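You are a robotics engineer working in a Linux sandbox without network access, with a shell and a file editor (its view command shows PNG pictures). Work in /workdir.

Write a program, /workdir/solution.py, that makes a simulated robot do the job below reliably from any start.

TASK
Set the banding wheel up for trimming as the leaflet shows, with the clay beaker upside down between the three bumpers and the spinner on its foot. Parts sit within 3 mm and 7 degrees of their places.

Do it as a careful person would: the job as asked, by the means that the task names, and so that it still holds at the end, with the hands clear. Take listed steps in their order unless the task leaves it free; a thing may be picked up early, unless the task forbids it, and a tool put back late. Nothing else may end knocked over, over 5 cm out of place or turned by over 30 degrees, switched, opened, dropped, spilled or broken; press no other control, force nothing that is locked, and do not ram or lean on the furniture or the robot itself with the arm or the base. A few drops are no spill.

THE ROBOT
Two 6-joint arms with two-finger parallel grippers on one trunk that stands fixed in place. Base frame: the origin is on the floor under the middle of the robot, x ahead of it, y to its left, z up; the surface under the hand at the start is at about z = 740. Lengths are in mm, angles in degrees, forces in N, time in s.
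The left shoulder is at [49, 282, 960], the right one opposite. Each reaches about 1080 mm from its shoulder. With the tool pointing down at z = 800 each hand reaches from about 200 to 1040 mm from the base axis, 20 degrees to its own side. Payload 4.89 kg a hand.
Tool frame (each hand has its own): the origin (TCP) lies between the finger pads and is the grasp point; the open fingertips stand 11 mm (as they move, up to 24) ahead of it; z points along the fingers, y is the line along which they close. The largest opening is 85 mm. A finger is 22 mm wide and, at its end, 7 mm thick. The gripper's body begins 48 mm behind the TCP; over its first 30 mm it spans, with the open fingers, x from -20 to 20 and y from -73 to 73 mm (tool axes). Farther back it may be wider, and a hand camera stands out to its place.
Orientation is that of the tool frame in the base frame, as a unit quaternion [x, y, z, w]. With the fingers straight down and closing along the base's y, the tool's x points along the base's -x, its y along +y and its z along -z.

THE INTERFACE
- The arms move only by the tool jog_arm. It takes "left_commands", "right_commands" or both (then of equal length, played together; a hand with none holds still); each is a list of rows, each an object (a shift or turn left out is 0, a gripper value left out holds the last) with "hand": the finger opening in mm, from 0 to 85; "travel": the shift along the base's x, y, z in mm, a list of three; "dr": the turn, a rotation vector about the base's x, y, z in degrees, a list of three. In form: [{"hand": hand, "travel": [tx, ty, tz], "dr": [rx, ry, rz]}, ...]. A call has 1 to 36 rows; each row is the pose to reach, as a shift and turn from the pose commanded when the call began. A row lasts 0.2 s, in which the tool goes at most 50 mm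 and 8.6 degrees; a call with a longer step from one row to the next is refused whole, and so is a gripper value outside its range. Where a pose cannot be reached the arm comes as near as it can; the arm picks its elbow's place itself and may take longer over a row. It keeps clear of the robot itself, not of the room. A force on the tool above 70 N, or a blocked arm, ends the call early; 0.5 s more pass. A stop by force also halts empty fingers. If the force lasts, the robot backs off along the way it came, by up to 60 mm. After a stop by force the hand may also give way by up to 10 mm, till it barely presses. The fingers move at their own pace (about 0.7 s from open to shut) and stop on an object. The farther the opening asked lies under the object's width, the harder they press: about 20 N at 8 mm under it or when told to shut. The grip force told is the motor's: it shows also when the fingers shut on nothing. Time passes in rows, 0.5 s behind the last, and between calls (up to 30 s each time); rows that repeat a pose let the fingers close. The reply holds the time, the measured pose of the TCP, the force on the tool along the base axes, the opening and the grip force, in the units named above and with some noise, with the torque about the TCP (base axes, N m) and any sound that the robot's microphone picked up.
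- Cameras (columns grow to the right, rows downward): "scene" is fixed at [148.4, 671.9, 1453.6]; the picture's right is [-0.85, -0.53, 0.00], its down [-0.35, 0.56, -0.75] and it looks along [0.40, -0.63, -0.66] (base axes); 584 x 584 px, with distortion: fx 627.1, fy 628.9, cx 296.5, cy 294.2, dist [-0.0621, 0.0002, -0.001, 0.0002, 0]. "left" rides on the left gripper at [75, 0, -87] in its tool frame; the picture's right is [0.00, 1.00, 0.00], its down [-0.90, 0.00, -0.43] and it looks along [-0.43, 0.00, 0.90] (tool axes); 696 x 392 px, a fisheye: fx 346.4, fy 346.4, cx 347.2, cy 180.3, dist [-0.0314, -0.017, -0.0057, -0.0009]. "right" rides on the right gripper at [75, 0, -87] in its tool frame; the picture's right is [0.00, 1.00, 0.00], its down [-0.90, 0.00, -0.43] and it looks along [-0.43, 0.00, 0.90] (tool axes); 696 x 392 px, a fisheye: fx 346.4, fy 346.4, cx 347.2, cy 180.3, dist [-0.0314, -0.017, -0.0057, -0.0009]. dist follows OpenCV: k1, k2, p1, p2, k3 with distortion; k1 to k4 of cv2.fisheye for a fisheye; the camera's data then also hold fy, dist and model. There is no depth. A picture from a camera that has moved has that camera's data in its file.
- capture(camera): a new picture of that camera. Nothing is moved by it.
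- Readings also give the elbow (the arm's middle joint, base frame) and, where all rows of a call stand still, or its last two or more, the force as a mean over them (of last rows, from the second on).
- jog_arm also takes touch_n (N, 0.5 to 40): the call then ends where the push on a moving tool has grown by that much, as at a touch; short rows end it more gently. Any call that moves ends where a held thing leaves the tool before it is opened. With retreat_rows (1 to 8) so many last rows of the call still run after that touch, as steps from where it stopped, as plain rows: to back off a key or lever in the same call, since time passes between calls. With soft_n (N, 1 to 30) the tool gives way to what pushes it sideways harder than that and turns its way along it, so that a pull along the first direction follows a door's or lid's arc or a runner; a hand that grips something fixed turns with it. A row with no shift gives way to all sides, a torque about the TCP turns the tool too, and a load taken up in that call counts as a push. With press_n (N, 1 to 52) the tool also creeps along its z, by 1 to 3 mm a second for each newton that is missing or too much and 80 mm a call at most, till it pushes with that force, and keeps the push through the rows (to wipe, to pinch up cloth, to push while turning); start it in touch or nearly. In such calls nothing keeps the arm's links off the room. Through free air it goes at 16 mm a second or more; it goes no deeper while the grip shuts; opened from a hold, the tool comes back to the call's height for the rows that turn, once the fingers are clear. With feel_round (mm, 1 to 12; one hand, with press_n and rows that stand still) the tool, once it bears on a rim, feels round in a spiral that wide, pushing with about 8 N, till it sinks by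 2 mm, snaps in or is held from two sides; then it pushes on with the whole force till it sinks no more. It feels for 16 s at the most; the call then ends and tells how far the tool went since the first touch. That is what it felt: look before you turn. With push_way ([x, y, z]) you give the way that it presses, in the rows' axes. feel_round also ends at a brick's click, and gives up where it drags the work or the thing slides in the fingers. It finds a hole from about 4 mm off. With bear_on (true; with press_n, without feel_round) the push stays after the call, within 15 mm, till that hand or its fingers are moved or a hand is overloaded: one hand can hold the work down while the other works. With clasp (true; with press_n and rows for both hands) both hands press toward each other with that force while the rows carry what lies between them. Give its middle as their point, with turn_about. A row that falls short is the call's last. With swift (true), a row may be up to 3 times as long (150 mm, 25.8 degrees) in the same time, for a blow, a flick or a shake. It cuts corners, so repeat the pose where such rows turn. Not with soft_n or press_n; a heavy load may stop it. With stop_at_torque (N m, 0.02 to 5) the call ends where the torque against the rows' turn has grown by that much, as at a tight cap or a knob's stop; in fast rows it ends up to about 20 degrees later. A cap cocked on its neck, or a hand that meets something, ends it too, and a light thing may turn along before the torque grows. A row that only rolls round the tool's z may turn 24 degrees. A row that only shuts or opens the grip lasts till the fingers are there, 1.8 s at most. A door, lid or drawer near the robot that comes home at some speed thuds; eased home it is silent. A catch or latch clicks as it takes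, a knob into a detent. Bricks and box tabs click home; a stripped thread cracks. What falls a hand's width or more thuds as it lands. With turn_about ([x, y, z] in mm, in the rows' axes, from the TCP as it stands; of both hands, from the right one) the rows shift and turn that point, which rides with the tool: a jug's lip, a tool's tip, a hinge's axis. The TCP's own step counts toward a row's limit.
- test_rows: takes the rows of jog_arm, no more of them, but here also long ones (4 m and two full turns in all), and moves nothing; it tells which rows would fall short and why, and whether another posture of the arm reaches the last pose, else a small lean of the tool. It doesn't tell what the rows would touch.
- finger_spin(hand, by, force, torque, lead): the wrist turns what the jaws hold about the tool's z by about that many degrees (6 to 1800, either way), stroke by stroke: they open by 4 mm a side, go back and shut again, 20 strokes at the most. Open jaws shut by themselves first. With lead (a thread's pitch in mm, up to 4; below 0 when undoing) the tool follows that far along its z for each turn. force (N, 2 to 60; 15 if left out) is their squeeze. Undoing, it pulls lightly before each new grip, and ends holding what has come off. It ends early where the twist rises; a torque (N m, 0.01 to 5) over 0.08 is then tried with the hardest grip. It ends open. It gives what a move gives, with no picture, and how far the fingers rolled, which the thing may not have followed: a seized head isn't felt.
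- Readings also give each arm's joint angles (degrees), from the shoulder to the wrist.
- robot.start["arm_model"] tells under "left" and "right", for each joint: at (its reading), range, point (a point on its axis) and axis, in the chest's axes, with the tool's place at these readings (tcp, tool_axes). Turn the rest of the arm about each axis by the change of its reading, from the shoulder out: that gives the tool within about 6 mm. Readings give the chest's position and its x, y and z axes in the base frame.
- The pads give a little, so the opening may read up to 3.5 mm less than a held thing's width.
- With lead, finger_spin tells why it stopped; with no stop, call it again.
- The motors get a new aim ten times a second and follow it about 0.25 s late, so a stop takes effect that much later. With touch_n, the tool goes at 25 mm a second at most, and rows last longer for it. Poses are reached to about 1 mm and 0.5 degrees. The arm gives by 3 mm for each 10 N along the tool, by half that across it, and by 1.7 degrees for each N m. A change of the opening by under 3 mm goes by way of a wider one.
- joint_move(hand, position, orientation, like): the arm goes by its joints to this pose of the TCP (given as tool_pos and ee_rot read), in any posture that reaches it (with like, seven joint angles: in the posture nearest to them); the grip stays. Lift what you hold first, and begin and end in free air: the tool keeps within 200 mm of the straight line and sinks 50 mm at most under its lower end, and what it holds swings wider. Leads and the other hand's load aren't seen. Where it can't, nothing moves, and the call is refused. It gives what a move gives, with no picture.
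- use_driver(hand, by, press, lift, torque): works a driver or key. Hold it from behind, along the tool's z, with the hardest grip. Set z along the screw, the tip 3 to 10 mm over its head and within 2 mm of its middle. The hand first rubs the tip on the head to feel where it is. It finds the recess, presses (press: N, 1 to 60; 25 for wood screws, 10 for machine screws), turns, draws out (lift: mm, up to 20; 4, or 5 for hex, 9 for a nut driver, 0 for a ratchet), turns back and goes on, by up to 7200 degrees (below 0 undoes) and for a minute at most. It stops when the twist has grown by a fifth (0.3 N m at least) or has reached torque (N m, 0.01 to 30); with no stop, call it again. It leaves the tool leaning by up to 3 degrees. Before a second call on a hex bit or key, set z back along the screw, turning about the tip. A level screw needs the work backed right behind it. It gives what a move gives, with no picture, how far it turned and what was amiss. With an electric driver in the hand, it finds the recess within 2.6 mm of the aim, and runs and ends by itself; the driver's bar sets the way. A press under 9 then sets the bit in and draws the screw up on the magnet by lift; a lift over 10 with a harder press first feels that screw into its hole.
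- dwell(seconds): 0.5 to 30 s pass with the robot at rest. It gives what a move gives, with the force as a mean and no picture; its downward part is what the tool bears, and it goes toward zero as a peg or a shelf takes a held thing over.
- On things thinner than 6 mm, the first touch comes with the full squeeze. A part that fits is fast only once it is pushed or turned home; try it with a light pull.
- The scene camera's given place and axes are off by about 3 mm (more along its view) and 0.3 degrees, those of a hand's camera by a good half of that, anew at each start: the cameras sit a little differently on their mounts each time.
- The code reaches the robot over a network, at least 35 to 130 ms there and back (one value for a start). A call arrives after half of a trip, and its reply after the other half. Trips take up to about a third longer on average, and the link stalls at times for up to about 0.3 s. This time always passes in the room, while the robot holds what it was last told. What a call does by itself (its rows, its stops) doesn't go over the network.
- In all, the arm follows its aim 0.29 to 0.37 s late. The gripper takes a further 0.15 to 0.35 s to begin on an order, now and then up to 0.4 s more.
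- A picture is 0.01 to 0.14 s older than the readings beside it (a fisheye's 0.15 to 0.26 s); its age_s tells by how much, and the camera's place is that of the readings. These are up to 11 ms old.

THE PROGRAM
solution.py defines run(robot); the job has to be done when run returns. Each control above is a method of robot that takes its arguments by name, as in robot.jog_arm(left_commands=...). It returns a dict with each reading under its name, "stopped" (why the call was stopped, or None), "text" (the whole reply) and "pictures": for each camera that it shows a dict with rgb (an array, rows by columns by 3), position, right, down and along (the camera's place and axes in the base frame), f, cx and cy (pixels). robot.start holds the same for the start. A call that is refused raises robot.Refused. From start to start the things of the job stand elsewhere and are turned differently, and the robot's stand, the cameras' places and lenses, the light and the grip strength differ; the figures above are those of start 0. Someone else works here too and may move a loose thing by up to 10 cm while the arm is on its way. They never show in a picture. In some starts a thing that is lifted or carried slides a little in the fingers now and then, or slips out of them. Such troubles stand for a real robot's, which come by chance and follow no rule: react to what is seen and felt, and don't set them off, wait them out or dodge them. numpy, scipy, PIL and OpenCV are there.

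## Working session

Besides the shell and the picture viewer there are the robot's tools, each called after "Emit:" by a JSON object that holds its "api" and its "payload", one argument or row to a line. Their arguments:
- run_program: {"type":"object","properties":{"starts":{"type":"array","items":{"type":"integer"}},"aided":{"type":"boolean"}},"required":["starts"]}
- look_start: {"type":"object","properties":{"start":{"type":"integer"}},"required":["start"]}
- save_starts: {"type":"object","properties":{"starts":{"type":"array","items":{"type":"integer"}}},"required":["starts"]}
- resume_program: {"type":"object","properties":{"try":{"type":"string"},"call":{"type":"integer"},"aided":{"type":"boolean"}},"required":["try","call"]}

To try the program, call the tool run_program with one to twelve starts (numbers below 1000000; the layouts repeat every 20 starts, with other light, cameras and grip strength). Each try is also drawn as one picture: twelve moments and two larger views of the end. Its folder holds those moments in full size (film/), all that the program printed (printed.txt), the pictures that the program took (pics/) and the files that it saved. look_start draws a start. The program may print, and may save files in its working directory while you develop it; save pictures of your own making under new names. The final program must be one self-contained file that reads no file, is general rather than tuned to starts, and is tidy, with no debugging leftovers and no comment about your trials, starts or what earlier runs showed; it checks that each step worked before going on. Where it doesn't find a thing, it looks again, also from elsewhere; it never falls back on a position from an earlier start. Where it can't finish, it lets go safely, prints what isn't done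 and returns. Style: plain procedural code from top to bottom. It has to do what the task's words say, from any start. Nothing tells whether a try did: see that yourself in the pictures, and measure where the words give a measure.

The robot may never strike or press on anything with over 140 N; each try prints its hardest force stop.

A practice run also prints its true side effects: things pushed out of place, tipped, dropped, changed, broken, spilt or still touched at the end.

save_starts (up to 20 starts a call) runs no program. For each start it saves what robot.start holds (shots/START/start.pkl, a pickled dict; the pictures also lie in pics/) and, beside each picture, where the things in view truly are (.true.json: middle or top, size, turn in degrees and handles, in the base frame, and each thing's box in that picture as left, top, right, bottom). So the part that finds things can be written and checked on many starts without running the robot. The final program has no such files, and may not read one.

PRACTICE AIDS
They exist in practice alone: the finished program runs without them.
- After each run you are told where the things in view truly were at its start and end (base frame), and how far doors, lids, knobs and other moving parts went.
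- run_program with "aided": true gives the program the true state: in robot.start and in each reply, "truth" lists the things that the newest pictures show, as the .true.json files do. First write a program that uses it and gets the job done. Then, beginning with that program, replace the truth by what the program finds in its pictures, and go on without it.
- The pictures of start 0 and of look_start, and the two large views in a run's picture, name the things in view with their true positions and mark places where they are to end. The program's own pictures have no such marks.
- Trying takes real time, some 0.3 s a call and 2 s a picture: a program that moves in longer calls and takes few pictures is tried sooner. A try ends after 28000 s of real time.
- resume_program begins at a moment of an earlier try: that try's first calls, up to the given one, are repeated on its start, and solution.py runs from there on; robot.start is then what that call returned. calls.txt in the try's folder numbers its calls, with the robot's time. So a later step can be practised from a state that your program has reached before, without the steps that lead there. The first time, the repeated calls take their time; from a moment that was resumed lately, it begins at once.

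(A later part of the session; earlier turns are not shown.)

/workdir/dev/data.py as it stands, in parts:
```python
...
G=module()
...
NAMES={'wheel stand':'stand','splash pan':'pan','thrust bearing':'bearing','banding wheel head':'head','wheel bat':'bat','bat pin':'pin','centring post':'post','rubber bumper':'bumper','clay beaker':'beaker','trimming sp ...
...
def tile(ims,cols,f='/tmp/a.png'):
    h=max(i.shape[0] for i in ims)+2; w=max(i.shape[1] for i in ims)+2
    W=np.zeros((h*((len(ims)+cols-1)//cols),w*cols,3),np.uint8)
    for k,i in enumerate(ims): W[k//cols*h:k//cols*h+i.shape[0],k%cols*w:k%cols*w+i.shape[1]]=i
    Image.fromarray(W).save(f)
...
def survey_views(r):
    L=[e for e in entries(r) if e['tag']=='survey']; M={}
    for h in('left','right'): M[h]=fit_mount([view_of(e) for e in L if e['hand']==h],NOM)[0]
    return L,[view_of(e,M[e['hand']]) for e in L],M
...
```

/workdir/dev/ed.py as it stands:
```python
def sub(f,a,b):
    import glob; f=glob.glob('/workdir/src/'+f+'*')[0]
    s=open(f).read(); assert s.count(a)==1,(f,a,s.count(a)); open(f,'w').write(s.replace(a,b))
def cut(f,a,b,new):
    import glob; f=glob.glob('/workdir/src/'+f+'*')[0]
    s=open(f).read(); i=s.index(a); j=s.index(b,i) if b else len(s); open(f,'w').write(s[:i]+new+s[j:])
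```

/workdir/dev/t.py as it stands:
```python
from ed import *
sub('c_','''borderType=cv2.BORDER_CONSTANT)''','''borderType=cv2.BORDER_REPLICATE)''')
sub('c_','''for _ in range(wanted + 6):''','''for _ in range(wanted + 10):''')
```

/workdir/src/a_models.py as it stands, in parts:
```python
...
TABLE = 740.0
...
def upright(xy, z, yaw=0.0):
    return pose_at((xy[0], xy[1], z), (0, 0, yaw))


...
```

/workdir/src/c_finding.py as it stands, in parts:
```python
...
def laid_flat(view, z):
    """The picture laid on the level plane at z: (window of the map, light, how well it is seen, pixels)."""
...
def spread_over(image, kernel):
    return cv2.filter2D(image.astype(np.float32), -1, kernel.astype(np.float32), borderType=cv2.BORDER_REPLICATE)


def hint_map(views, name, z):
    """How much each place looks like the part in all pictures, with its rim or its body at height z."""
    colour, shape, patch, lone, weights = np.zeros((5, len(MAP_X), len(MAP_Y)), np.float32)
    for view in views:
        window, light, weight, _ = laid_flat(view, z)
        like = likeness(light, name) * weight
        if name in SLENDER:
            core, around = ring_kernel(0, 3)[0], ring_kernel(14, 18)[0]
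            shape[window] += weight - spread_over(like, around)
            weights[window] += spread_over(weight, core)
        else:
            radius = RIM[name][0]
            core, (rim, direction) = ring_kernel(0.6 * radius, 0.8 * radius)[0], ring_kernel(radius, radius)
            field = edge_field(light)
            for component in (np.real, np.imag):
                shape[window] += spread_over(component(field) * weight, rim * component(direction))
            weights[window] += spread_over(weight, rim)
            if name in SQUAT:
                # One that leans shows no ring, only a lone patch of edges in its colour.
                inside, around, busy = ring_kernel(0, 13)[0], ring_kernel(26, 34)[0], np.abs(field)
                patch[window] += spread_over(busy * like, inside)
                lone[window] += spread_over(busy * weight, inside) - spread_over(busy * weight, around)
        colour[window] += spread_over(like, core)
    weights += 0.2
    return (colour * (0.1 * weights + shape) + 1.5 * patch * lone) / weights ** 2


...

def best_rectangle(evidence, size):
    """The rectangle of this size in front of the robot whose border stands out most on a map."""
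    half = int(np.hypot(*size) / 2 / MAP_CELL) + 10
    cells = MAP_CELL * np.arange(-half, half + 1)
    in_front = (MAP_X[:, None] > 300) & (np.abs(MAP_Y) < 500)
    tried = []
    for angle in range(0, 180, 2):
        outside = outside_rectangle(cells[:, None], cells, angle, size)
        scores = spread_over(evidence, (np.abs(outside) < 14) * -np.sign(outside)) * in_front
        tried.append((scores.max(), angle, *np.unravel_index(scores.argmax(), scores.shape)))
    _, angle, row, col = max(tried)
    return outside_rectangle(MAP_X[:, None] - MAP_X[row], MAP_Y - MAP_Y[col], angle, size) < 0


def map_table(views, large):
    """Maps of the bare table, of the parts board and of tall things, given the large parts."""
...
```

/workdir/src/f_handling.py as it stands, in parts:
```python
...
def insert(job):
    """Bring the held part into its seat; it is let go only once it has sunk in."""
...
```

```bash
cd /workdir && wc src/f_handling.py && head -c 29000 src/f_handling.py
```

```text
  413  2654 20220 src/f_handling.py
# ---------------------------------------------------------------- picking up

# How a part is gripped from above: (width between the pads, opening, fingertips above its foot).
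GRIP = {"pan": (43, 62, 11), "bearing": (32, 50, 3), "head": (53.5, 60, 20), "pin": (12, 30, 12),
        "bat": (59.5, 77, 1), "post": (14, 32, 12), "bumper": (28, 46, 3), "beaker": (56, 76, 42),
        "spinner": (31, 48, 5.5)}
# Where the bulky parts are gripped: (distance from the axis, its angle to the closing line's normal, yaws).
HANDLES = {"pan": (0, 0, range(0, 180, 15)), "head": (11.5, 0, THIRDS), "bat": (47.7, 90, range(0, 360, 15))}


def with_corner_at(point, yaw, pitch, width):
    """The tool pose in which the lowest edge of the shut fingertips lies at this point."""
    tool = tool_at(point, yaw, pitch)
    return shifted(tool, -tool[:3, :3] @ (11 * np.sign(pitch), 0, fingertip(width)))


def is_upright(part):
    return part["name"] in BULKY or tilt_of(part["pose"]) < 10


def grasps(part, tipping):
    """Tool poses in which a part may be gripped as it rests; with tipping, so that it can be stood up."""
    name, pose = part["name"], part["pose"]
    width, _, rise = GRIP[name]
    tilt, footward = tilt_of(pose), np.degrees(np.arctan2(-pose[1, 2], -pose[0, 2]))
    if name in BULKY:
        distance, angle, yaws = HANDLES[name]
        return [pose @ with_corner_at(distance * heading(yaw) + rise * UP, yaw + angle + flip, 0, width)
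                for yaw in yaws for flip in (0, 180)]
    if is_upright(part):
        return [with_corner_at(pose[:3, 3] + rise * UP - 4 * np.sign(pitch) * heading(yaw), yaw, pitch, width)
                for yaw in range(0, 360, 15) for pitch in (0, -20)]
    floor, point = lowest(name, pose) + 1.5, waist(name, pose)
    if tilt > 135:
        # One that stands on its head is gripped with a leaning hand, so that it can be laid down.
        return [with_corner_at((*point[:2], max(point[2] - 9, floor)), yaw, 40 * tipping, width)
                for yaw in range(0, 360, 15)]
    if tipping and tilt > 58:
        # The hand leans one way now and the other way once the part stands; the camera's side may sink less.
        options = []
        for side, final_lean in ((1, 55), (-1, 35)):
            point = apply(pose, (0, 0, 3 + 15 * (name == "beaker") + 22 * np.sin(np.radians(final_lean))))
            across = np.sin(np.radians(tilt)) * UP + np.cos(np.radians(tilt)) * heading(footward)
            point = point - across * min(14, (point[2] - floor) / across[2])
            options.append(with_corner_at(point, footward + 90 - 90 * side, side * (tilt - final_lean), width))
        return options
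    heights = [max(point[2] - max(6, RADIUS[name] / 2), floor)] + [point[2] - 0.2] * (name in SQUAT)
    return [with_corner_at((*point[:2], z), footward + flip, 0, width)
            for z in heights for flip in ((0,) if tipping and tilt > 36 else (0, 180))]


def rated_grasps(job, part, tipping, parts):
    """(cost, hand, number in the list of grasps) for the grasps that have room, the best first."""
    opening = GRIP[part["name"]][1]
    rated = []
    for hand in SIDE:
        detour = 0.03 * max(0, -SIDE[hand] * part["pose"][1, 3]) + 4 * (hand != job["hand"])
        for number, tool in enumerate(grasps(part, tipping)):
            rated.append((awkwardness(job, hand, tool, opening, parts) + detour, hand, number))
    return sorted(entry for entry in rated if entry[0] < np.inf)


def grip_cost(job, part, tipping, parts):
    return min(rated_grasps(job, part, tipping, parts), default=(np.inf,))[0]


def nearest(poses, pose):
    return min(poses, key=lambda other: np.linalg.norm((other - pose) * (100, 100, 100, 1)))


def align(job, hand, goal, point, tolerance):
    """Shift the tool until a point of it lies, seen from above, where it does in the goal pose.

    The arm ignores shifts under a millimetre, so each is made on the way up and down again.
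    """
    for _ in range(3):
        tool = tool_of(job, hand)
        miss = apply(goal, point) - apply(tool, point)
        if np.hypot(*miss[:2]) < tolerance and abs(miss[2]) < 1.2:
            break
        move(job, hand, [shifted(tool, miss + 3 * UP), shifted(tool, miss)], rest=1)


def lose(part, reason):
    """Give up what is known of a part's pose, and with it the step in hand."""
    part["score"] = 0.0
    raise RuntimeError(reason)


def choose_grasp(job, part, tipping, seats):
    """The hand and the tool pose with which to grip a part, if possible so that it can reach one of these seats.

    The more setbacks there have been, the more the choice is varied.
    """
    options, others, opening = grasps(part, tipping), but(job, part), GRIP[part["name"]][1]
    chance, rated = np.random.default_rng(job["setbacks"]), []
    for cost, hand, number in rated_grasps(job, part, tipping, others):
        tool_on_part = inverse(part["pose"]) @ options[number]
        serves = any(awkwardness(job, hand, seat @ tool_on_part, opening, others) < 45 for seat in seats)
        rated.append((not serves, cost + 3 * job["setbacks"] * chance.random(), hand, number))
    for _, _, hand, number in sorted(rated)[:8]:
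        if in_reach(job, hand, options[number]):
            return hand, options[number]
    lose(part, f"the {part['name']} is out of the fingers' reach")


def pick(job, part, tipping=False, seats=()):
    """Grip a part and lift it clear."""
    name = part["name"]
    width, opening, _ = GRIP[name]
    hand, grasp = choose_grasp(job, part, tipping, seats)
    top = 2 * middle(name, part["pose"])[2] - lowest(name, part["pose"])
    lift = top + 18 - apply(grasp, gripper_points(opening))[:, 2].min()
    way = part["pose"][:3, 2] if name in BULKY else UP
    travel(job, hand, raised(job, hand, shifted(grasp, lift * way), opening, but(job, part), 3), opening)
    for reach in (9, 3):
        if not confirm(job, part, [look(job, hand)], reach):
            lose(part, f"the {name} is not where it was")
        grasp = nearest(grasps(part, tipping), grasp)
        hover = shifted(grasp, lift * way)
        if np.linalg.norm((hover - tool_of(job, hand)) * (50, 50, 50, 1)) < 2.5:
            break
        move(job, hand, [hover], step=12)
    if move(job, hand, [grasp], step=5, touch=6) and tool_of(job, hand)[2, 3] > grasp[2, 3] + 2.5:
        lose(part, f"the fingers met something on their way down to the {name}")
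    if confirm(job, part, [look(job, hand)], 2):
        grasp = nearest(grasps(part, tipping), grasp)
    align(job, hand, grasp, (0, 0, 20), 1.0)
    set_fingers(job, hand, width - 8 if name == "beaker" else 0)
    if not width - 4 < gap_of(job, hand) < width + 3:
        set_fingers(job, hand, opening)
        lose(part, f"the fingers did not close on the {name}")
    held = inverse(tool_of(job, hand)) @ part["pose"]
    if name != "bat":
        held = shifted(held, (0, -middle(name, held)[1], 0))
    job["hold"] = {"hand": hand, "part": part, "pose": held, "gap": gap_of(job, hand), "origin": part["pose"]}
    part["done"] = False
    move(job, hand, [shifted(tool_of(job, hand), 24 * way)], step=8, rest=0)
    track(job, look(job, hand))


def track(job, view):
    """Bring the held part's pose in the fingers up to date from a picture: it may have slid down, or swung."""
    hold, tool = job["hold"], view["tool"]
    part, axes = hold["part"], view["tool"][:3, :3]
    name, pose = part["name"], tool @ hold["pose"]
    spin = 1 if name in HOLES else 0
    spread = (0.5, 0.5, 0.1, 0.3, 0.5, spin)
    fits = [fit_pose([view], name, pose, spread, axes=axes)]
    for first in (1.5, 6):
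        start = best_of([view], name, np.array([shifted(pose, -drop * UP) for drop in first + np.arange(0, 5, 0.5)]))[0]
        fits.append(fit_pose([view], name, start, spread, axes=axes))
    if max(score for _, score in fits) < (0.25 if name == "pin" else 0.55):
        tried = []
        for pitch in (0,) if name in SQUAT else range(-30, 31, 6):
            turned = tool @ pose_at((0, 0, 18), (0, pitch, 0)) @ pose_at((0, 0, -18)) @ hold["pose"]
            tried.append(best_of([view], name, slid(turned, 9, 1, axes.T[[0, 2]] * ((0.5,), (1,)))))
        for start, _ in sorted(tried, key=lambda entry: -entry[1])[:3]:
            fits.append(fit_pose([view], name, start, (1, 0.5, 2, 1, 1 if name in SQUAT else 4, 2 * spin), axes=axes))
    pose, score = max(fits, key=lambda fit: fit[1] + 0.12 * (fit is fits[0]))
    part["pose"], part["score"], hold["pose"] = pose, max(score, 0.01), inverse(tool) @ pose


# ---------------------------------------------------------------- putting down

def seat_cost(job, seat):
    """How awkward it is for the hand to bring what it holds into this pose."""
    hold = job["hold"]
    part = hold["part"]
    return awkwardness(job, hold["hand"], seat @ inverse(hold["pose"]), GRIP[part["name"]][1], but(job, part))


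def open_spots(job, part, hand, margin, wish):
    """Some places on the bare table with this much room round the part, near the wished one and farther off."""
    name = part["name"]
    area = ~near(~job["maps"]["bare"] | ~free_of(but(job, part)), RADIUS[name] + margin)
    area &= ~disc(wheel(job)[0]["pose"][:3, 3], RADIUS["pan"] + RADIUS[name] + 55)
    area &= (job["maps"]["from tall"] > RADIUS[name] + 60) & (MAP_X[:, None] > 300)
    area &= disc(SHOULDER[hand], 820) & ~disc(SHOULDER[hand], 330)
    places = sorted(table_grid(TABLE)[::10, ::10][area[::10, ::10]], key=lambda place: flat_distance(place, wish))
    return [places[i] for i in (0, 3, 8, 16, 30, 50, 80, 120, 180) if i < len(places)]


def let_go(job):
    """Open the fingers and draw them straight up."""
    hold, job["hold"] = job["hold"], None
    hand, part = hold["hand"], hold["part"]
    tool = tool_of(job, hand)
    part["pose"] = tool @ hold["pose"]
    set_fingers(job, hand, GRIP[part["name"]][1])
    move(job, hand, [shifted(tool, 20 * UP)], step=7, rest=0)
    move(job, hand, [shifted(tool, 55 * UP)], opening=GRIP[part["name"]][1])


def rated_spots(job, pose, wish):
    """(cost, pose) for putting the held part down at the tilt of this pose, on the roomiest spots that will do.

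    One that is left lying is to lie handy for tipping up.  Leaning fingers may reach the table just before the part.
    """
    hold = job["hold"]
    part, name, rated = hold["part"], hold["part"]["name"], []
    pose = shifted(pose, -np.array([*middle(name, pose)[:2], lowest(name, pose)]))
    flat = pose_at((0, 0, 0), 90 * tilt_axis(pose))
    flat = shifted(flat, RADIUS[name] * UP - middle(name, flat))
    for margin in (60, 40, 22, 8):
        for place in open_spots(job, part, hold["hand"], margin, wish):
            for yaw in range(0, 360, 30):
                spot_pose = upright(place, TABLE, yaw)
                cost = seat_cost(job, shifted(spot_pose @ pose, 6 * UP)) + 0.02 * flat_distance(place, wish)
                if tilt_of(pose) > 61 and cost < np.inf:
                    cost += 2 * min(99, grip_cost(job, {"name": name, "pose": spot_pose @ flat}, True, but(job, part)))
                rated.append((cost, spot_pose @ pose))
        rated = sorted((entry for entry in rated if entry[0] < np.inf), key=lambda entry: entry[0])
        if rated and rated[0][0] < 150:
            break
    return rated


def table_seat(job, wish):
    """A free spot of the table for the held part, as upright as the grip allows; or else where it came from."""
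    hold = job["hold"]
    hanging = DOWN @ hold["pose"]
    tilt = tilt_of(hanging)
    for righting in (tilt, min(tilt, 30), 0) if hold["part"]["name"] in SQUAT and tilt < 75 else (tilt, 0):
        for _, seat in rated_spots(job, pose_at((0, 0, 0), -righting * tilt_axis(hanging)) @ hanging, wish)[:3]:
            if in_reach(job, hold["hand"], seat @ inverse(hold["pose"])):
                return seat
    return hold["origin"]


def set_down(job, wish):
    """Put the held part on the table, near the wished place."""
    hold, seat = job["hold"], table_seat(job, wish)
    hand, part = hold["hand"], hold["part"]
    travel(job, hand, shifted(seat @ inverse(hold["pose"]), 25 * UP))
    track(job, look(job, hand))
    tool = seat @ inverse(hold["pose"])
    move(job, hand, [shifted(tool, 12 * UP)], step=8, rest=1)
    if not move(job, hand, [shifted(tool, -16 * UP)], step=1.5, touch=2.5):
        raise RuntimeError(f"the {part['name']} did not reach the table")
    let_go(job)
    part["pose"] = seat
    if not (is_upright(part) and confirm(job, part, [look(job, hand)], 5)):
        inspect(job, part)
    if seat is hold["origin"]:
        raise RuntimeError(f"there is no free spot for the {part['name']}")


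# ---------------------------------------------------------------- building up the wheel

def insert(job):
    """Bring the held part into its seat; it is let go only once it has sunk in."""
    hold = job["hold"]
    hand, part = hold["hand"], hold["part"]
    name = part["name"]
    base, depth = mounted(job, SEATS[name][0])[0], SEATS[name][4]
    seat = min(free_seats(job, name), key=lambda seat: seat_cost(job, seat))
    if seat_cost(job, seat) == np.inf:
        raise RuntimeError(f"there is no room to seat the {name} in this grip")
    travel(job, hand, shifted(seat, (depth + 16) * UP) @ inverse(hold["pose"]))
    for attempt in range(5):
        view = look(job, hand)
        track(job, view)
        if name not in BULKY and not confirm(job, base, [view], 3):
            raise RuntimeError(f"the {base['name']} is not where it was")
        seat = nearest(free_seats(job, name), seat)
        feeler = (0.7 if name in SLENDER else 1.3) * (attempt > 1) * heading(yaw_of(base["pose"]) + 120 * attempt)
        if name == "bumper":
            # Its play on the post is used to leave the beaker more room.
            feeler = feeler + 0.7 * (seat - base["pose"])[:3, 3] * (1, 1, 0) / POST_CIRCLE
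        aim = shifted(seat, feeler + (depth + 3) * UP) @ inverse(hold["pose"])
        if move(job, hand, [aim], step=5, touch=8):
            raise RuntimeError(f"the {name} met something above its seat")
        align(job, hand, aim, hold["pose"][:3, 3], 0.5)
        for force in (4,) if name == "beaker" else (4, 10):
            tool = tool_of(job, hand)
            above = (tool @ hold["pose"])[2, 3] - seat[2, 3]
            move(job, hand, [shifted(tool, -(above + 5) * UP)], step=2.5, touch=force)
            above = (tool_of(job, hand) @ hold["pose"])[2, 3] - seat[2, 3]
            if above < 1.5 or above > depth - 0.8:
                break
        if -2.5 < above < 1.5:
            let_go(job)
            part["pose"] = seat
            return
        move(job, hand, [shifted(tool_of(job, hand), (depth + 16 - above) * UP)], step=8)
    raise RuntimeError(f"the {name} does not go into its seat")


def fit_part(job, part):
    """One step of the leaflet: fetch a part, seat it and see that it sits there."""
    name = part["name"]
    pick(job, part, seats=free_seats(job, name))
    insert(job)
    hand, centre = job["hand"], middle(name, part["pose"])
    seen = confirm(job, part, [look(job, hand)], 2) and (name not in SLENDER or part["score"] > SURE)
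    seen = seen or confirm(job, part, look_at(job, hand, centre, 150 + RADIUS[name], (-45, 45)), 2)
    if not seen or not in_seat(job, part):
        lose(part, f"the {name} does not show in its seat")
    part["done"] = True


def relocate(job, part):
    """Move a part to a free spot of the table, and stand it up on the way if there is room for that."""
    tipping = not is_upright(part) and grip_cost(job, part, True, but(job, part)) < 42
    pick(job, part, tipping)
    set_down(job, part["pose"][:3, 3])


def room_from_wheel(job, part):
    centre = middle(part["name"], part["pose"])
    return flat_distance(centre, wheel(job)[0]["pose"][:3, 3]) - RADIUS["pan"] - RADIUS[part["name"]]


def crowds_wheel(job, part):
    """Whether a loose part is where the wheel is going to grow, or would be hard to grip beside it."""
    room = room_from_wheel(job, part)
    if not 3 < room < 70:
        return room <= 3
    coming = [{"name": name, "pose": shifted(wheel(job)[0]["pose"], rise * UP)}
              for name, rise in (("pan", 20), ("head", 62), ("bat", 94)) if STAGES.index(name) < stage(part)]
    now, then = [grip_cost(job, part, False, but(job, part) + more) for more in ([], coming)]
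    return then > max(now + 3, 20)


def take_down(job):
    """Take the wheel apart from the top, up to the next bulky part, to get at what has fallen in."""
    for part in wheel(job)[:0:-1]:
        relocate(job, part)
        if part["name"] in BULKY:
            break


def make_room(job, part):
    """Move away what keeps the fingers from a part."""
    if grip_cost(job, part, False, wheel(job)) < np.inf:
        relocate(job, min((other for other in but(job, part) if not other["done"]), key=lambda other: flat_distance(
            middle(other["name"], other["pose"]), middle(part["name"], part["pose"])) - RADIUS[other["name"]]))
    elif room_from_wheel(job, part) < 70 and len(wheel(job)) > 1:
        take_down(job)
    else:
        lose(part, f"there is no room to grip the {part['name']}")


def next_step(job):
    """Do what is most pressing: look, search, clear the way, or fit the part that is due."""
    built, waiting = wheel(job), loose(job)
    lost = [part for part in built[:2] + waiting if part["score"] == 0]
    if not job["reviewed"] and not (lost and lost[0]["done"]):
        review(job, hand_for(job, (waiting or built)[0]["pose"][:3, 3]))
    elif lost:
        if not search(job, lost[0]):
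            if lost[0]["done"] or len(built) == 1:
                raise RuntimeError(f"the {lost[0]['name']} is not to be found")
            take_down(job)
    elif stage(built[-1]) > stage(waiting[0]):
        relocate(job, built[-1])
    else:
        due = [part for part in waiting if part["name"] == waiting[0]["name"]]
        astray = [part for part in waiting if not is_upright(part) or stage(part) > stage(due[0]) and crowds_wheel(job, part)]
        part = min(astray or due, key=lambda part: (room_from_wheel(job, part) > 3,
                                                    hand_for(job, part["pose"][:3, 3]) != job["hand"],
                                                    room_from_wheel(job, part)))
        if grip_cost(job, part, False, but(job, part)) == np.inf:
            make_room(job, part)
        elif astray:
            relocate(job, part)
        else:
            fit_part(job, part)
        job["reviewed"] = bool(loose(job)) and loose(job)[0]["name"] not in BULKY


def recover(job):
    """After a mishap: lift the hand clear, and put down what it holds."""
    hand = job["hand"]
    if hand:
        tool = tool_of(job, hand)
        if not job["hold"] and gap_of(job, hand) < 25:
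            set_fingers(job, hand, 30)
        move(job, hand, [shifted(tool, np.clip(TABLE + 200 - tool[2, 3], 1, 70) * UP)], step=12)
    if job["hold"]:
        set_down(job, BETWEEN_HANDS)


def attempt(job, action):
    """Carry out an action, once the last mishap is cleared up; returns whether that went without another."""
    try:
        if job["upset"]:
            recover(job)
            job["upset"] = False
        action(job)
    except (RuntimeError, job["robot"].Refused) as trouble:
        print("Setback:", trouble)
        job.update(upset=True, reviewed=False, setbacks=job["setbacks"] + 1)
    return not job["upset"]


def run(robot):
    job = {"robot": robot, "state": robot.start, "mount": {}, "white": {}, "maps": None, "parts": [],
           "hand": None, "hold": None, "reviewed": False, "upset": False, "setbacks": 0}
    most_built = 0
    for _ in range(150):
        attempt(job, next_step if job["parts"] else survey)
        if len(wheel(job)) > most_built:
            most_built, job["setbacks"] = len(wheel(job)), 0
        complete = job["reviewed"] and not loose(job)
        if complete or job["setbacks"] > 10:
            break
    for _ in range(3):
        if attempt(job, park):
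            break
    missing = ", ".join(part["name"] for part in loose(job))
    print("The wheel is set up." if complete else "Not done: " + (missing or "the wheel could not be looked over"))
```

```bash
cd /workdir && tail -c +29001 src/f_handling.py; echo ------; cat dev/tail.py dev/build.py dev/findall.sh
```

```text
------


# ======== development wrapper (not part of the final program)
import json as _json, time as _time, traceback as _tb, sys as _sys
cv2.setNumThreads(1)
_D={'log':[],'truth':None,'depth':0,'job':None}
_N={'wheel stand':'stand','splash pan':'pan','thrust bearing':'bearing','banding wheel head':'head','wheel bat':'bat','bat pin':'pin','centring post':'post','rubber bumper':'bumper','clay beaker':'beaker','trimming spinner':'spinner'}
_out=open('trace.txt','w')
def _p(*a):
    j=_D['job']; print('%6.1f'%(j['state']['clock'] if j else 0),' '*_D['depth'],*a,file=_out,flush=True)
def _r(x,n=1): return np.round(np.asarray(x,float),n).tolist()
def _err(part):
    T=[t for t in _D['truth'] or [] if _N.get(t['name'])==part['name']]
    m=middle(part['name'],part['pose']); s='%s@%s t%.0f s%.2f'%(part['name'],_r(m),tilt_of(part['pose']),part['score'])
    if T:
        t=min(T,key=lambda t:np.linalg.norm(m-t['centre'])); s+=' ERR%s T%s'%(_r(m-t['centre']),t['tilt'])
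        if part['name'] in HOLES: s+=' dyaw%.1f'%wrap(yaw_of(part['pose'])-t['yaw']-90,120)
    return s
def snapshot(job,hand):
    r=job['robot'].capture(camera=hand); _D['truth']=r.get('truth'); st=job['state']
    f=_sys._getframe(1); tag=f.f_code.co_name; tag='survey' if tag=='sweep' else f.f_back.f_code.co_name
    e=dict(tag=tag,hand=hand,pos=st[hand+'_tool_pos'],quat=st[hand+'_ee_rot'],gap=st[hand+'_finger_gap'],truth=r.get('truth'),clock=st['clock'],
           parts=[(p['name'],_r(p['pose'],5),p['score'],p.get('done')) for p in job['parts']])
    if job['hold']: e['held']=[i for i,p in enumerate(job['parts']) if p is job['hold']['part']][0]; e['heldpose']=_r(job['hold']['pose'],5)
    if hand in job['white']: e['mount']=_r(job['mount'][hand],6); e['white']=_r(job['white'][hand],2)
    _D['log'].append(e); _D['n']=len(_D['log'])-1
    with open('log.jsonl','a') as o: o.write(_json.dumps(e)+'\n')
    return r['pictures'][hand],tool_of(job,hand),gap_of(job,hand)
def _wrap(name,before=None,after=None):
    f=globals()[name]
    def g(*a,**k):
        if before: _p(name,before(*a,**k))
        _D['depth']+=1
        try: r=f(*a,**k)
        except Exception as e:
            if _D.get('exc') is not e: _D['exc']=e; _p('!!',name,repr(e))
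            raise
        finally: _D['depth']-=1
        if after:
            s=after(r,*a,**k)
            if s: _p(name+':',s)
        return r
    globals()[name]=g
def _mv(r,job,hand,goals,opening=None,step=42,rest=2,touch=None):
    st=job['state']
    if 'out of reach' in st['text']: return 'SHORT '+st['text'].split('out of reach')[1].split('\n')[0][:200]
    if (touch and (r or touch!=10)) or st['stopped']:
        h=job['hold']; t=tool_of(job,hand)
        return 'touch=%s -> %s at %s foot %s F%s gap %s %s'%(touch,r,_r(t[:3,3]),_r((t@h['pose'])[:3,3],2) if h else '',st[hand+'_contact_force'],st[hand+'_finger_gap'],(st['stopped'] or '')[:60])
_wrap('move',None,_mv)
_wrap('travel',lambda job,hand,goal,opening=None:'%s %s roll %.0f lean %.0f'%(hand,_r(goal[:3,3],0),roll_of(hand,goal),180-tilt_of(goal)))
for _n in ('fit_part','relocate','make_room'): _wrap(_n,lambda job,part:'======== '+part['name']+' cpu %.0f'%_time.process_time())
for _n in ('pick','inspect','search'): _wrap(_n,lambda job,part,*a,**k:_err(part),lambda r,job,part,*a,**k:str(r or '')+' '+_err(part))
for _n in ('set_down','insert','recover','let_go','take_down','review','sweep'): _wrap(_n,lambda *a,**k:'')
_wrap('confirm',None,lambda r,job,part,views,reach:'#%d %s '%(_D['n'],r)+_err(part))
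_wrap('spot',None,lambda r,job,part,*a:'#%d %s '%(_D['n'],r)+_err(part))
_wrap('track',None,lambda r,job,view:'#%d '%_D['n']+_err(job['hold']['part'])+' in hand %s axis %s gap %s'%(_r(job['hold']['pose'][:3,3],2),_r(np.degrees(job['hold']['pose'][:2,2])),gap_of(job,job['hold']['hand'])))
_wrap('align',None,lambda r,job,hand,goal,point,tol:str(_r(apply(goal,point)-apply(tool_of(job,hand),point),2))+' aim '+str(_r(apply(goal,point),2)))
_wrap('rated_grasps',None,lambda r,job,part,t,*a:'score' in part and part['name']+' tip=%s '%t+str([(round(float(c),1),h[0],n) for c,h,n in r[:2]]))
_wrap('in_reach',None,lambda r,*a:'' if r else 'NO')
def _sv(job): _D['job']=job; return ''
_wrap('survey',_sv,lambda r,job:'\n'+'\n'.join('      '+_err(p) for p in job['parts']))
_run=run
def run(robot):
    try: _run(robot)
    except Exception:
        _p(_tb.format_exc()); print(_tb.format_exc()[-600:])
_LIMIT=1500
_attempt=attempt
def attempt(job,action):
    if job['state']['clock']>_LIMIT: raise TimeoutError('practice time limit')
    return _attempt(job,action)
# practice only: let chosen parts fall on their way, to exercise the recovery
_FALLS=None
_travel=travel
def travel(job,hand,goal,opening=None):
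    h=job['hold']
    if _FALLS and h and _sys._getframe(2).f_code.co_name in('insert','g') and _sys._getframe(1).f_code.co_name=='insert':
        if 'plan' not in _D:
            rng=_D['rng']=np.random.default_rng(int(abs(job['robot'].start['left_tool_pos'][0]*977+job['robot'].start['right_tool_pos'][1]*131)))
            _D['plan']=_FALLS(rng); _p('PLAN',_D['plan'])
        for k,(n,f) in enumerate(_D['plan']):
            if n==h['part']['name']:
                del _D['plan'][k]; robot=job['robot']; jog=robot.jog_arm; start=tool_of(job,hand)[:3,3]; total=flat_distance(start,goal[:3,3])
                class R:
                    def __getattr__(s,a): return getattr(robot,a)
                    def jog_arm(s,**k):
                        rows=k[hand+'_commands']; here=tool_of(job,hand)[:3,3]
                        due=[flat_distance(here+r['travel'],goal[:3,3])<=(1-f)*total+0.5 for r in rows]
                        if not any(due): return jog(**k)
                        i=due.index(True); k[hand+'_commands']=rows[:i]+[dict(r,hand=min(85,h['gap']+14)) for r in rows[i:]+rows[-1:]*3]
                        jog(**k); job['robot']=robot; _p('!! PRACTICE FALL',n,f)
                        jog(**{hand+'_commands':[{'travel':[0,0,40]}]*2})
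                        return jog(**{hand+'_commands':[{'hand':0}]*4})
                job['robot']=R(); break
    return _travel(job,hand,goal,opening)
import glob,sys
s='\n\n'.join(open(f).read() for f in sorted(glob.glob('/workdir/src/*.py')))
if 'final' not in sys.argv:
    s+=open('/workdir/dev/tail.py').read()
    for a in sys.argv[1:]: s+='\n'+a+'\n'
compile(s,'solution.py','exec'); open('/workdir/solution.py','w').write(s); print(len(s.splitlines()),'lines')
cd /workdir/dev; export OMP_NUM_THREADS=1; rm -f /tmp/map_*.png; (python3 find.py 0 $1 > /tmp/f0.txt 2>&1 & python3 find.py 1 $1 > /tmp/f1.txt 2>&1; wait); cat /tmp/f0.txt /tmp/f1.txt
python3 -c "
from data import *
tile([np.array(Image.open(f)) for f in sorted(glob.glob('/tmp/map_*.png'),key=lambda f:int(f[9:-4]))],5)"
```

```bash
cd /workdir && cp -r src src_v3 && python3 - <<'E'
import sys; sys.path.insert(0,'dev')
from ed import *
sub('c','borderType=cv2.BORDER_REPLICATE','borderType=cv2.BORDER_CONSTANT')
sub('c','shape[window] += weight - spread_over(like, around)','shape[window] += spread_over(weight - like, around)')
E
python3 dev/build.py && time bash dev/findall.sh 020 2>&1 | tail -40
```

```text
1690 lines
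_start1 24s  stan:79, pan:74, head:87, bat:88, beak:74, spin:93, bump:94,93,93, pin:87,85,84, post:88,87,81, bear:68,
start11 23s  stan:76, pan:74, head:87, bat:90, beak:82, spin:90, bump:94,93,93, pin:90,89,86, post:89,87,87, bear:74,
start13 24s  stan:79, pan:68, head:84, bat:90, beak:74, spin:78, bump:94,90,88, pin:91,90,84, post:87,87,83, bear:78,
start17 22s  stan:77, pan:64, head:81, bat:82, beak:68, spin:85, bump:93,90,86, pin:90,85,83, post:87,86,80, bear:83,
_start5 25s  stan:77, pan:75, head:84, bat:86, beak:79, spin:88, bump:94,93,91, pin:91,83,83, post:87,87,83, bear:77,
_start7 40s  stan:65, pan:74, head:86, bat:87, beak:82, spin:90, bump:93,92,88, pin:85,79,72, post:88,78,72, bear:60,
start10 26s  stan:75, pan:71, head:87, bat:88, beak:85, spin:76, bump:94,92,88, pin:92,87,86, post:83,78,77, bear:81,
start12 24s  stan:75, pan:70, head:85, bat:87, beak:71, spin:90, bump:92,92,92, pin:87,85,83, post:89,89,87, bear:78,
start14 27s  stan:75, pan:74, head:88, bat:90, beak:83, spin:83, bump:92,91,88, pin:94,92,85, post:88,88,88, bear:79,
start19 25s  stan:79, pan:71, head:88, bat:92, beak:75, spin:91, bump:92,92,91, pin:94,92,90, post:90,89,83, bear:73,
_start6 38s  stan:72, pan:60, head:71, bat:89, beak:64, spin:80, bump:92,88,88, pin:94,90,84, post:84,82,80, bear:72,
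_start8 41s  stan:75, pan:73, head:79, bat:85, beak:62, spin:73, bump:94,91,90, pin:84,78,73, post:85,84,84, bear:61,
real	3m15.430s
user	6m0.485s
sys	0m1.392s
```

View /tmp/a.png

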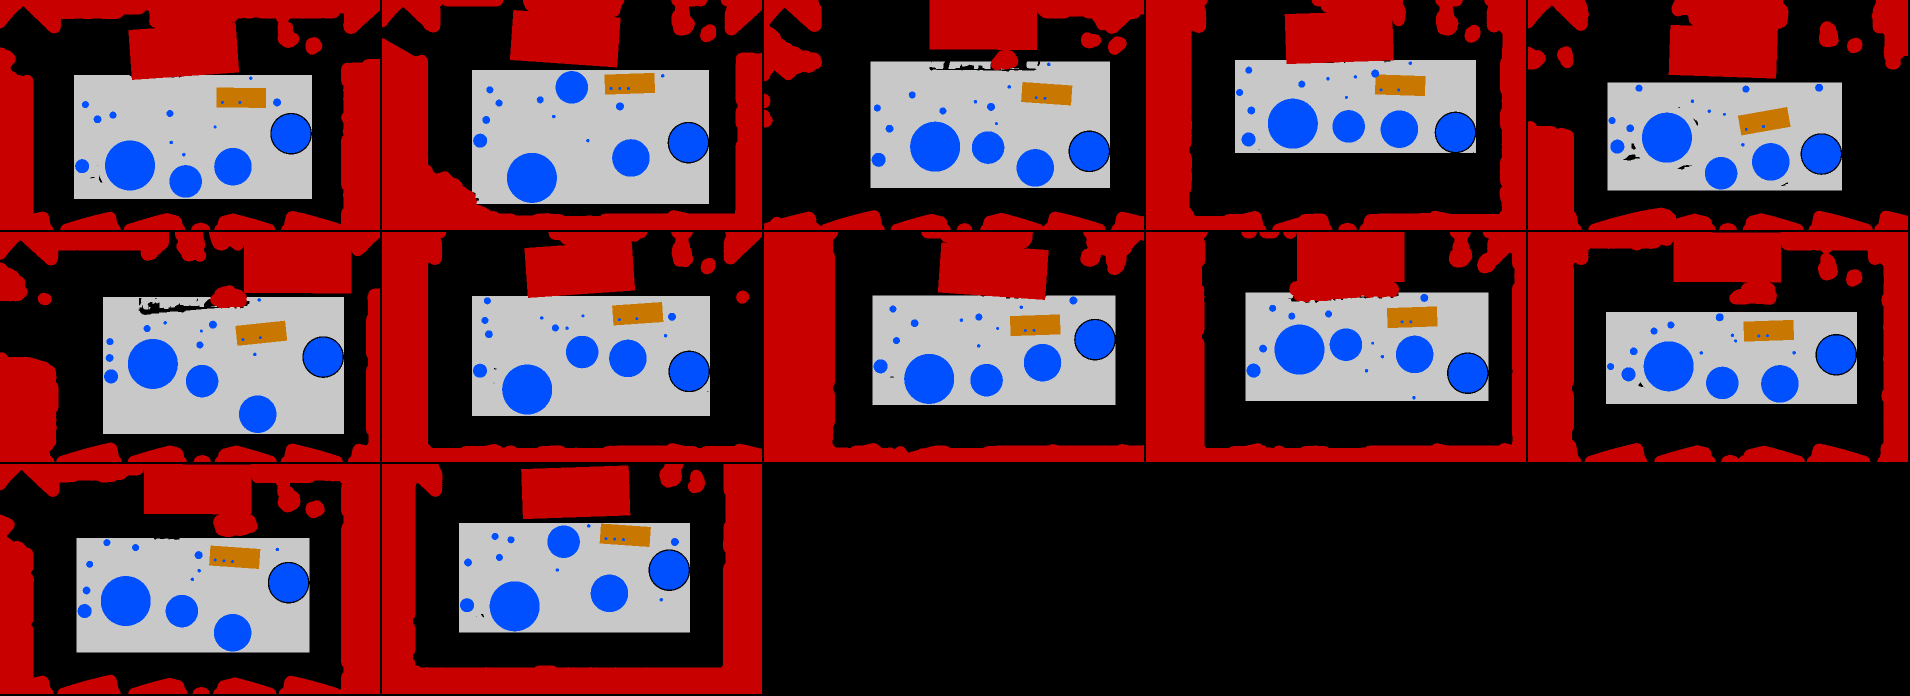

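```bash
cd /workdir/dev && cat data.py find.py; diff ../src_v2/c_finding.py ../src/c_finding.py | head -120
```

```text
import sys, json, glob, os, time, pickle, numpy as np, cv2
from PIL import Image
from scipy.spatial.transform import Rotation
np.set_printoptions(suppress=True,linewidth=200,precision=2)
def module(files=None):
    g={}
    for f in sorted(glob.glob('/workdir/src/*.py')): exec(compile(open(f).read(),f,'exec'),g)
    return g
G=module()
globals().update({k:v for k,v in G.items() if not k.startswith('__')})
NAMES={'wheel stand':'stand','splash pan':'pan','thrust bearing':'bearing','banding wheel head':'head','wheel bat':'bat','bat pin':'pin','centring post':'post','rubber bumper':'bumper','clay beaker':'beaker','trimming spinner':'spinner'}
NOM=pose_at((75.13,-0.03,-87.57),(-19.99,-20,88.37))
def loadpic(f):
    c=json.load(open(f[:-4]+'.json')); c['rgb']=np.array(Image.open(f).convert('RGB')); return c
def toolpose(p,q):
    T=np.eye(4); T[:3,:3]=Rotation.from_quat(q).as_matrix(); T[:3,3]=p; return T
def entries(run):
    log=json.load(open(run+'/log.json')) if os.path.exists(run+'/log.json') else [json.loads(l) for l in open(run+'/log.jsonl')]
    fs=[f for f in sorted(glob.glob(run+'/pics/*.png'),key=lambda f:int(os.path.basename(f).split('_')[0])) if not os.path.basename(f).startswith('000') and 'scene' not in f]
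    for e,f in zip(log,fs): e['file']=f
    return log
def view_of(e,mount=None,white=None):
    pic=loadpic(e['file'])
    if mount is None: mount=np.array(e['mount']) if 'mount' in e else NOM
    if white is None and e.get('white') is not None: white=np.array(e['white'],np.float32)
    v=make_view(pic,toolpose(e['pos'],e['quat']),e['gap'],mount,white); v['e']=e; v['rgb']=pic['rgb']
    return v
def tpose(t):
    n=NAMES[t['name']]; c=np.array(t['centre'],float)
    if t['tilt']<10: return upright(c,round(c[2]-HEIGHT[n]/2+0.01) if abs(c[2]-HEIGHT[n]/2-740)>1 else 740,t['yaw']+90)
    return None
def draw(view,things,s=1,others=(),img=None,col=(255,0,255)):
    im=cv2.resize(view['rgb'].astype(np.uint8),None,fx=s,fy=s,interpolation=cv2.INTER_CUBIC) if img is None else img
    for n,p in things:
        uv,_=in_picture(view,p,visible_edges(view,n,p,others))
        for u in uv[sample(view['clear'],uv)>0.99]:
            x,y=np.round((u+0.5)*s-0.5).astype(int)
            if 0<=y<im.shape[0]-1 and 0<=x<im.shape[1]-1: im[y:y+1+(s>2),x:x+1+(s>2)]=col
    return im
def crop(view,im,P,half,s):
    u=(project(view,np.array(P,float))+0.5)*s; h=int(half*s)
    im=np.pad(im,((h,h),(h,h),(0,0))); x,y=np.clip(u.astype(int),0,[im.shape[1]-2*h,im.shape[0]-2*h])
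    return im[y:y+2*h,x:x+2*h][::-1,::-1]
def tile(ims,cols,f='/tmp/a.png'):
    h=max(i.shape[0] for i in ims)+2; w=max(i.shape[1] for i in ims)+2
    W=np.zeros((h*((len(ims)+cols-1)//cols),w*cols,3),np.uint8)
    for k,i in enumerate(ims): W[k//cols*h:k//cols*h+i.shape[0],k%cols*w:k%cols*w+i.shape[1]]=i
    Image.fromarray(W).save(f)
RUNS=sorted(glob.glob('/workdir/runs/009_*')+glob.glob('/workdir/runs/010_*')+['/workdir/runs/012_start4'])

def survey_views(r):
    L=[e for e in entries(r) if e['tag']=='survey']; M={}
    for h in('left','right'): M[h]=fit_mount([view_of(e) for e in L if e['hand']==h],NOM)[0]
    return L,[view_of(e,M[e['hand']]) for e in L],M
def job_at(run,n):
    run='/workdir/runs/'+run; L=entries(run); f=run+'/maps.pkl'
    if not os.path.exists(f): pickle.dump(take_stock(survey_views(run)[1][:12])[1],open(f,'wb'))
    e=L[n]
    return L,{'maps':pickle.load(open(f,'rb')),'hand':e['hand'],'hold':None,'parts':[dict(name=p[0],pose=np.array(p[1]),score=p[2],done=p[3]) for p in e['parts']]}
def verbose_locate():
    f=G['locate']
    def g(views,name,place,levels,others=()):
        p,s=f(views,name,place,levels,others); print('   locate',place,levels,'->',None if p is None else (middle(name,p).round(1),round(tilt_of(p))),round(s,2)); return p,s
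    G['locate']=g
from data import *
cv2.setNumThreads(1)
k=int(sys.argv[1]); RS=sorted(glob.glob('/workdir/runs/'+sys.argv[2]+'*')) if len(sys.argv)>2 else RUNS
for r in RS[k::2]:
    L,V,M=survey_views(r); V=V[:12]; L=L[:12]
    T={}
    for e in L:
        for t in e['truth']:
            if t['name'] in NAMES: T[NAMES[t['name']],tuple(t['centre'])]=t
    t0=time.time(); s=''; parts,maps=take_stock(V)
    for n in COUNT:
        s+=' '+n[:4]+':'; F=[q for q in parts if q['name']==n]
        for q in F:
            p=q['pose']
            d,t=min([(np.linalg.norm(middle(n,p)-c),t) for (m,c),t in T.items() if m==n],key=lambda x:x[0])
            ok=d<2.5 and abs(tilt_of(p)-t['tilt'])<8 and (n not in HOLES or abs(wrap(yaw_of(p)-t['yaw']-90,120))<2)
            s+=('%d'%(q['score']*100))+('' if ok else '(d%d t%d/%d)'%(d,tilt_of(p),t['tilt']))+','
        if len(F)<COUNT[n]: s+='MISSING'
    print(r[-7:],'%ds'%(time.time()-t0),s,flush=True)
    im=np.zeros(maps['bare'].shape+(3,),np.uint8); im[maps['bare']]=200; im[maps['board']]=(200,120,0); im[maps['tall']]=(200,0,0)
    for q in parts: im[disc(middle(q['name'],q['pose']),RADIUS[q['name']])]=(0,80,255)
    cv2.imwrite('/tmp/map_%s.png'%r.split('start')[1],cv2.resize(im[::-1,::-1,::-1],None,fx=.5,fy=.5,interpolation=cv2.INTER_AREA))
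12c12
<          "pin": [(0,), (90,), (60, 120)], "post": [(0,), (90,), (70, 110)], "beaker": [(0,), (90,)],
---
>          "pin": [(0,), (90, 180), (60, 120)], "post": [(0,), (90, 180), (70, 110)], "beaker": [(0,), (90,)],
73c73
<             shape[window] += weight - spread_over(like, around)
---
>             shape[window] += spread_over(weight - like, around)
153,157c153,163
<     """The ways in which a part may rest on a surface at this tilt, with its middle over the origin."""
<     if tilt == 0:
<         return [upright((0, 0), level - PEG * (name in SLENDER and level == BOARD_TOP))]
<     poses = [pose_at((0, 0, 0), tilt * heading(angle)) for angle in np.arange(0, 360, 22.5)]
<     return [shifted(pose, (0, 0, level - lowest(name, pose)) - middle(name, pose) * (1, 1, 0)) for pose in poses]
---
>     """The ways in which a part may rest on a surface at this tilt, with its waist over the origin."""
>     poses = [pose_at((0, 0, 0), tilt * heading(angle)) for angle in np.arange(0, 360, 22.5 if tilt % 180 else 360)]
>     poses = [shifted(pose, (0, 0, level - lowest(name, pose)) - waist(name, pose) * (1, 1, 0)) for pose in poses]
>     if name in SLENDER and level == BOARD_TOP and tilt == 0:
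>         poses.append(shifted(poses[0], -PEG * UP))
>     return poses
> 
> 
> def end_for_end(name, pose):
>     """A lying part turned half round on the spot."""
>     return pose_at(waist(name, pose), (0, 0, 180)) @ shifted(pose, -waist(name, pose))
173c179
<     """Fit a part that rests near this pose."""
---
>     """Fit a part that rests near this pose: within reach of it, or more likely close by."""
175,177d180
<     pose = best_of(views, name, slid(pose, reach, max(1.0, reach / 8)), others)[0]
<     if name in HOLES:
<         pose = best_of(views, name, spun(pose, np.arange(-60, 60, 1.5)), others)[0]
179,180c182,189
<     spin = 8 if name in HOLES or tilt_of(pose) > 1 else 0
<     return fit_pose(views, name, pose, (3, 3, lean * RADIUS[name] / 300, lean, lean, spin), others)
---
>     spin = 8 if name in HOLES or 1 < tilt_of(pose) < 179 else 0
>     fits = []
>     for distance in sorted({min(reach, 2), reach}):
>         start = best_of(views, name, slid(pose, distance, max(0.5, distance / 10)), others)[0]
>         if name in HOLES:
>             start = best_of(views, name, spun(start, np.arange(-60, 60, 1.5)), others)[0]
>         fits.append(fit_pose(views, name, start, (3, 3, lean * RADIUS[name] / 300, lean, lean, spin), others))
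>     return max(fits, key=lambda fit: fit[1])
200c209,211
<         for pose, _ in sorted(tried, key=lambda entry: -entry[1])[:3]:
---
>         poses = [pose for pose, _ in sorted(tried, key=lambda entry: -entry[1])[:3]]
>         poses += [end_for_end(name, pose) for pose in poses if name in SLENDER and abs(pose[2, 2]) < 0.1]
>         for pose in poses:
216a228,229
>     if not allowed.any():
>         return []
222c235
<     for _ in range(wanted + 6):
---
>     for _ in range(wanted + 10):
```

```bash
cd /workdir/dev && cat > t.py <<'E'
from data import *
ims=[]
for s in (6,10,17,12):
    L,V,M=survey_views('/workdir/runs/020_start%d'%s); V=V[:12]
    ev=[]
    f=G['best_rectangle']
    def g(e,size):
        r=f(e,size); ev.append((e,r)); return r
    G['best_rectangle']=g
    large=[]
    for t in {t['name']:t for e in L[:12] for t in e['truth']}.values():
        if NAMES.get(t['name']) in ('stand','pan','head','bat','beaker'): large.append({'name':NAMES[t['name']],'pose':upright(t['centre'],740)})
    print(s,{t['name']:(t['centre'],t.get('size'),t.get('yaw')) for e in L[:12] for t in e['truth'] if t['name'] not in NAMES})
    map_table(V,large); G['best_rectangle']=f
    e,r=ev[1]
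    im=np.repeat((255*np.clip(e,0,1)).astype(np.uint8)[...,None],3,2); im[r^ndimage.binary_erosion(r)]=(255,0,0)
    acc=np.zeros(e.shape+(3,)); w=np.zeros(e.shape)
    for v in V:
        win,light,weight,uv=laid_flat(v,TABLE); acc[win]+=weight[...,None]*np.sqrt(light); w[win]+=weight
    ims+= [im[::-1,::-1][:300], np.clip(180*acc/(w[...,None]+1e-3),0,255).astype(np.uint8)[::-1,::-1][:300]]
tile(ims,2)
E
python3 t.py
```

```text
6 {}
10 {}
17 {}
12 {}
```

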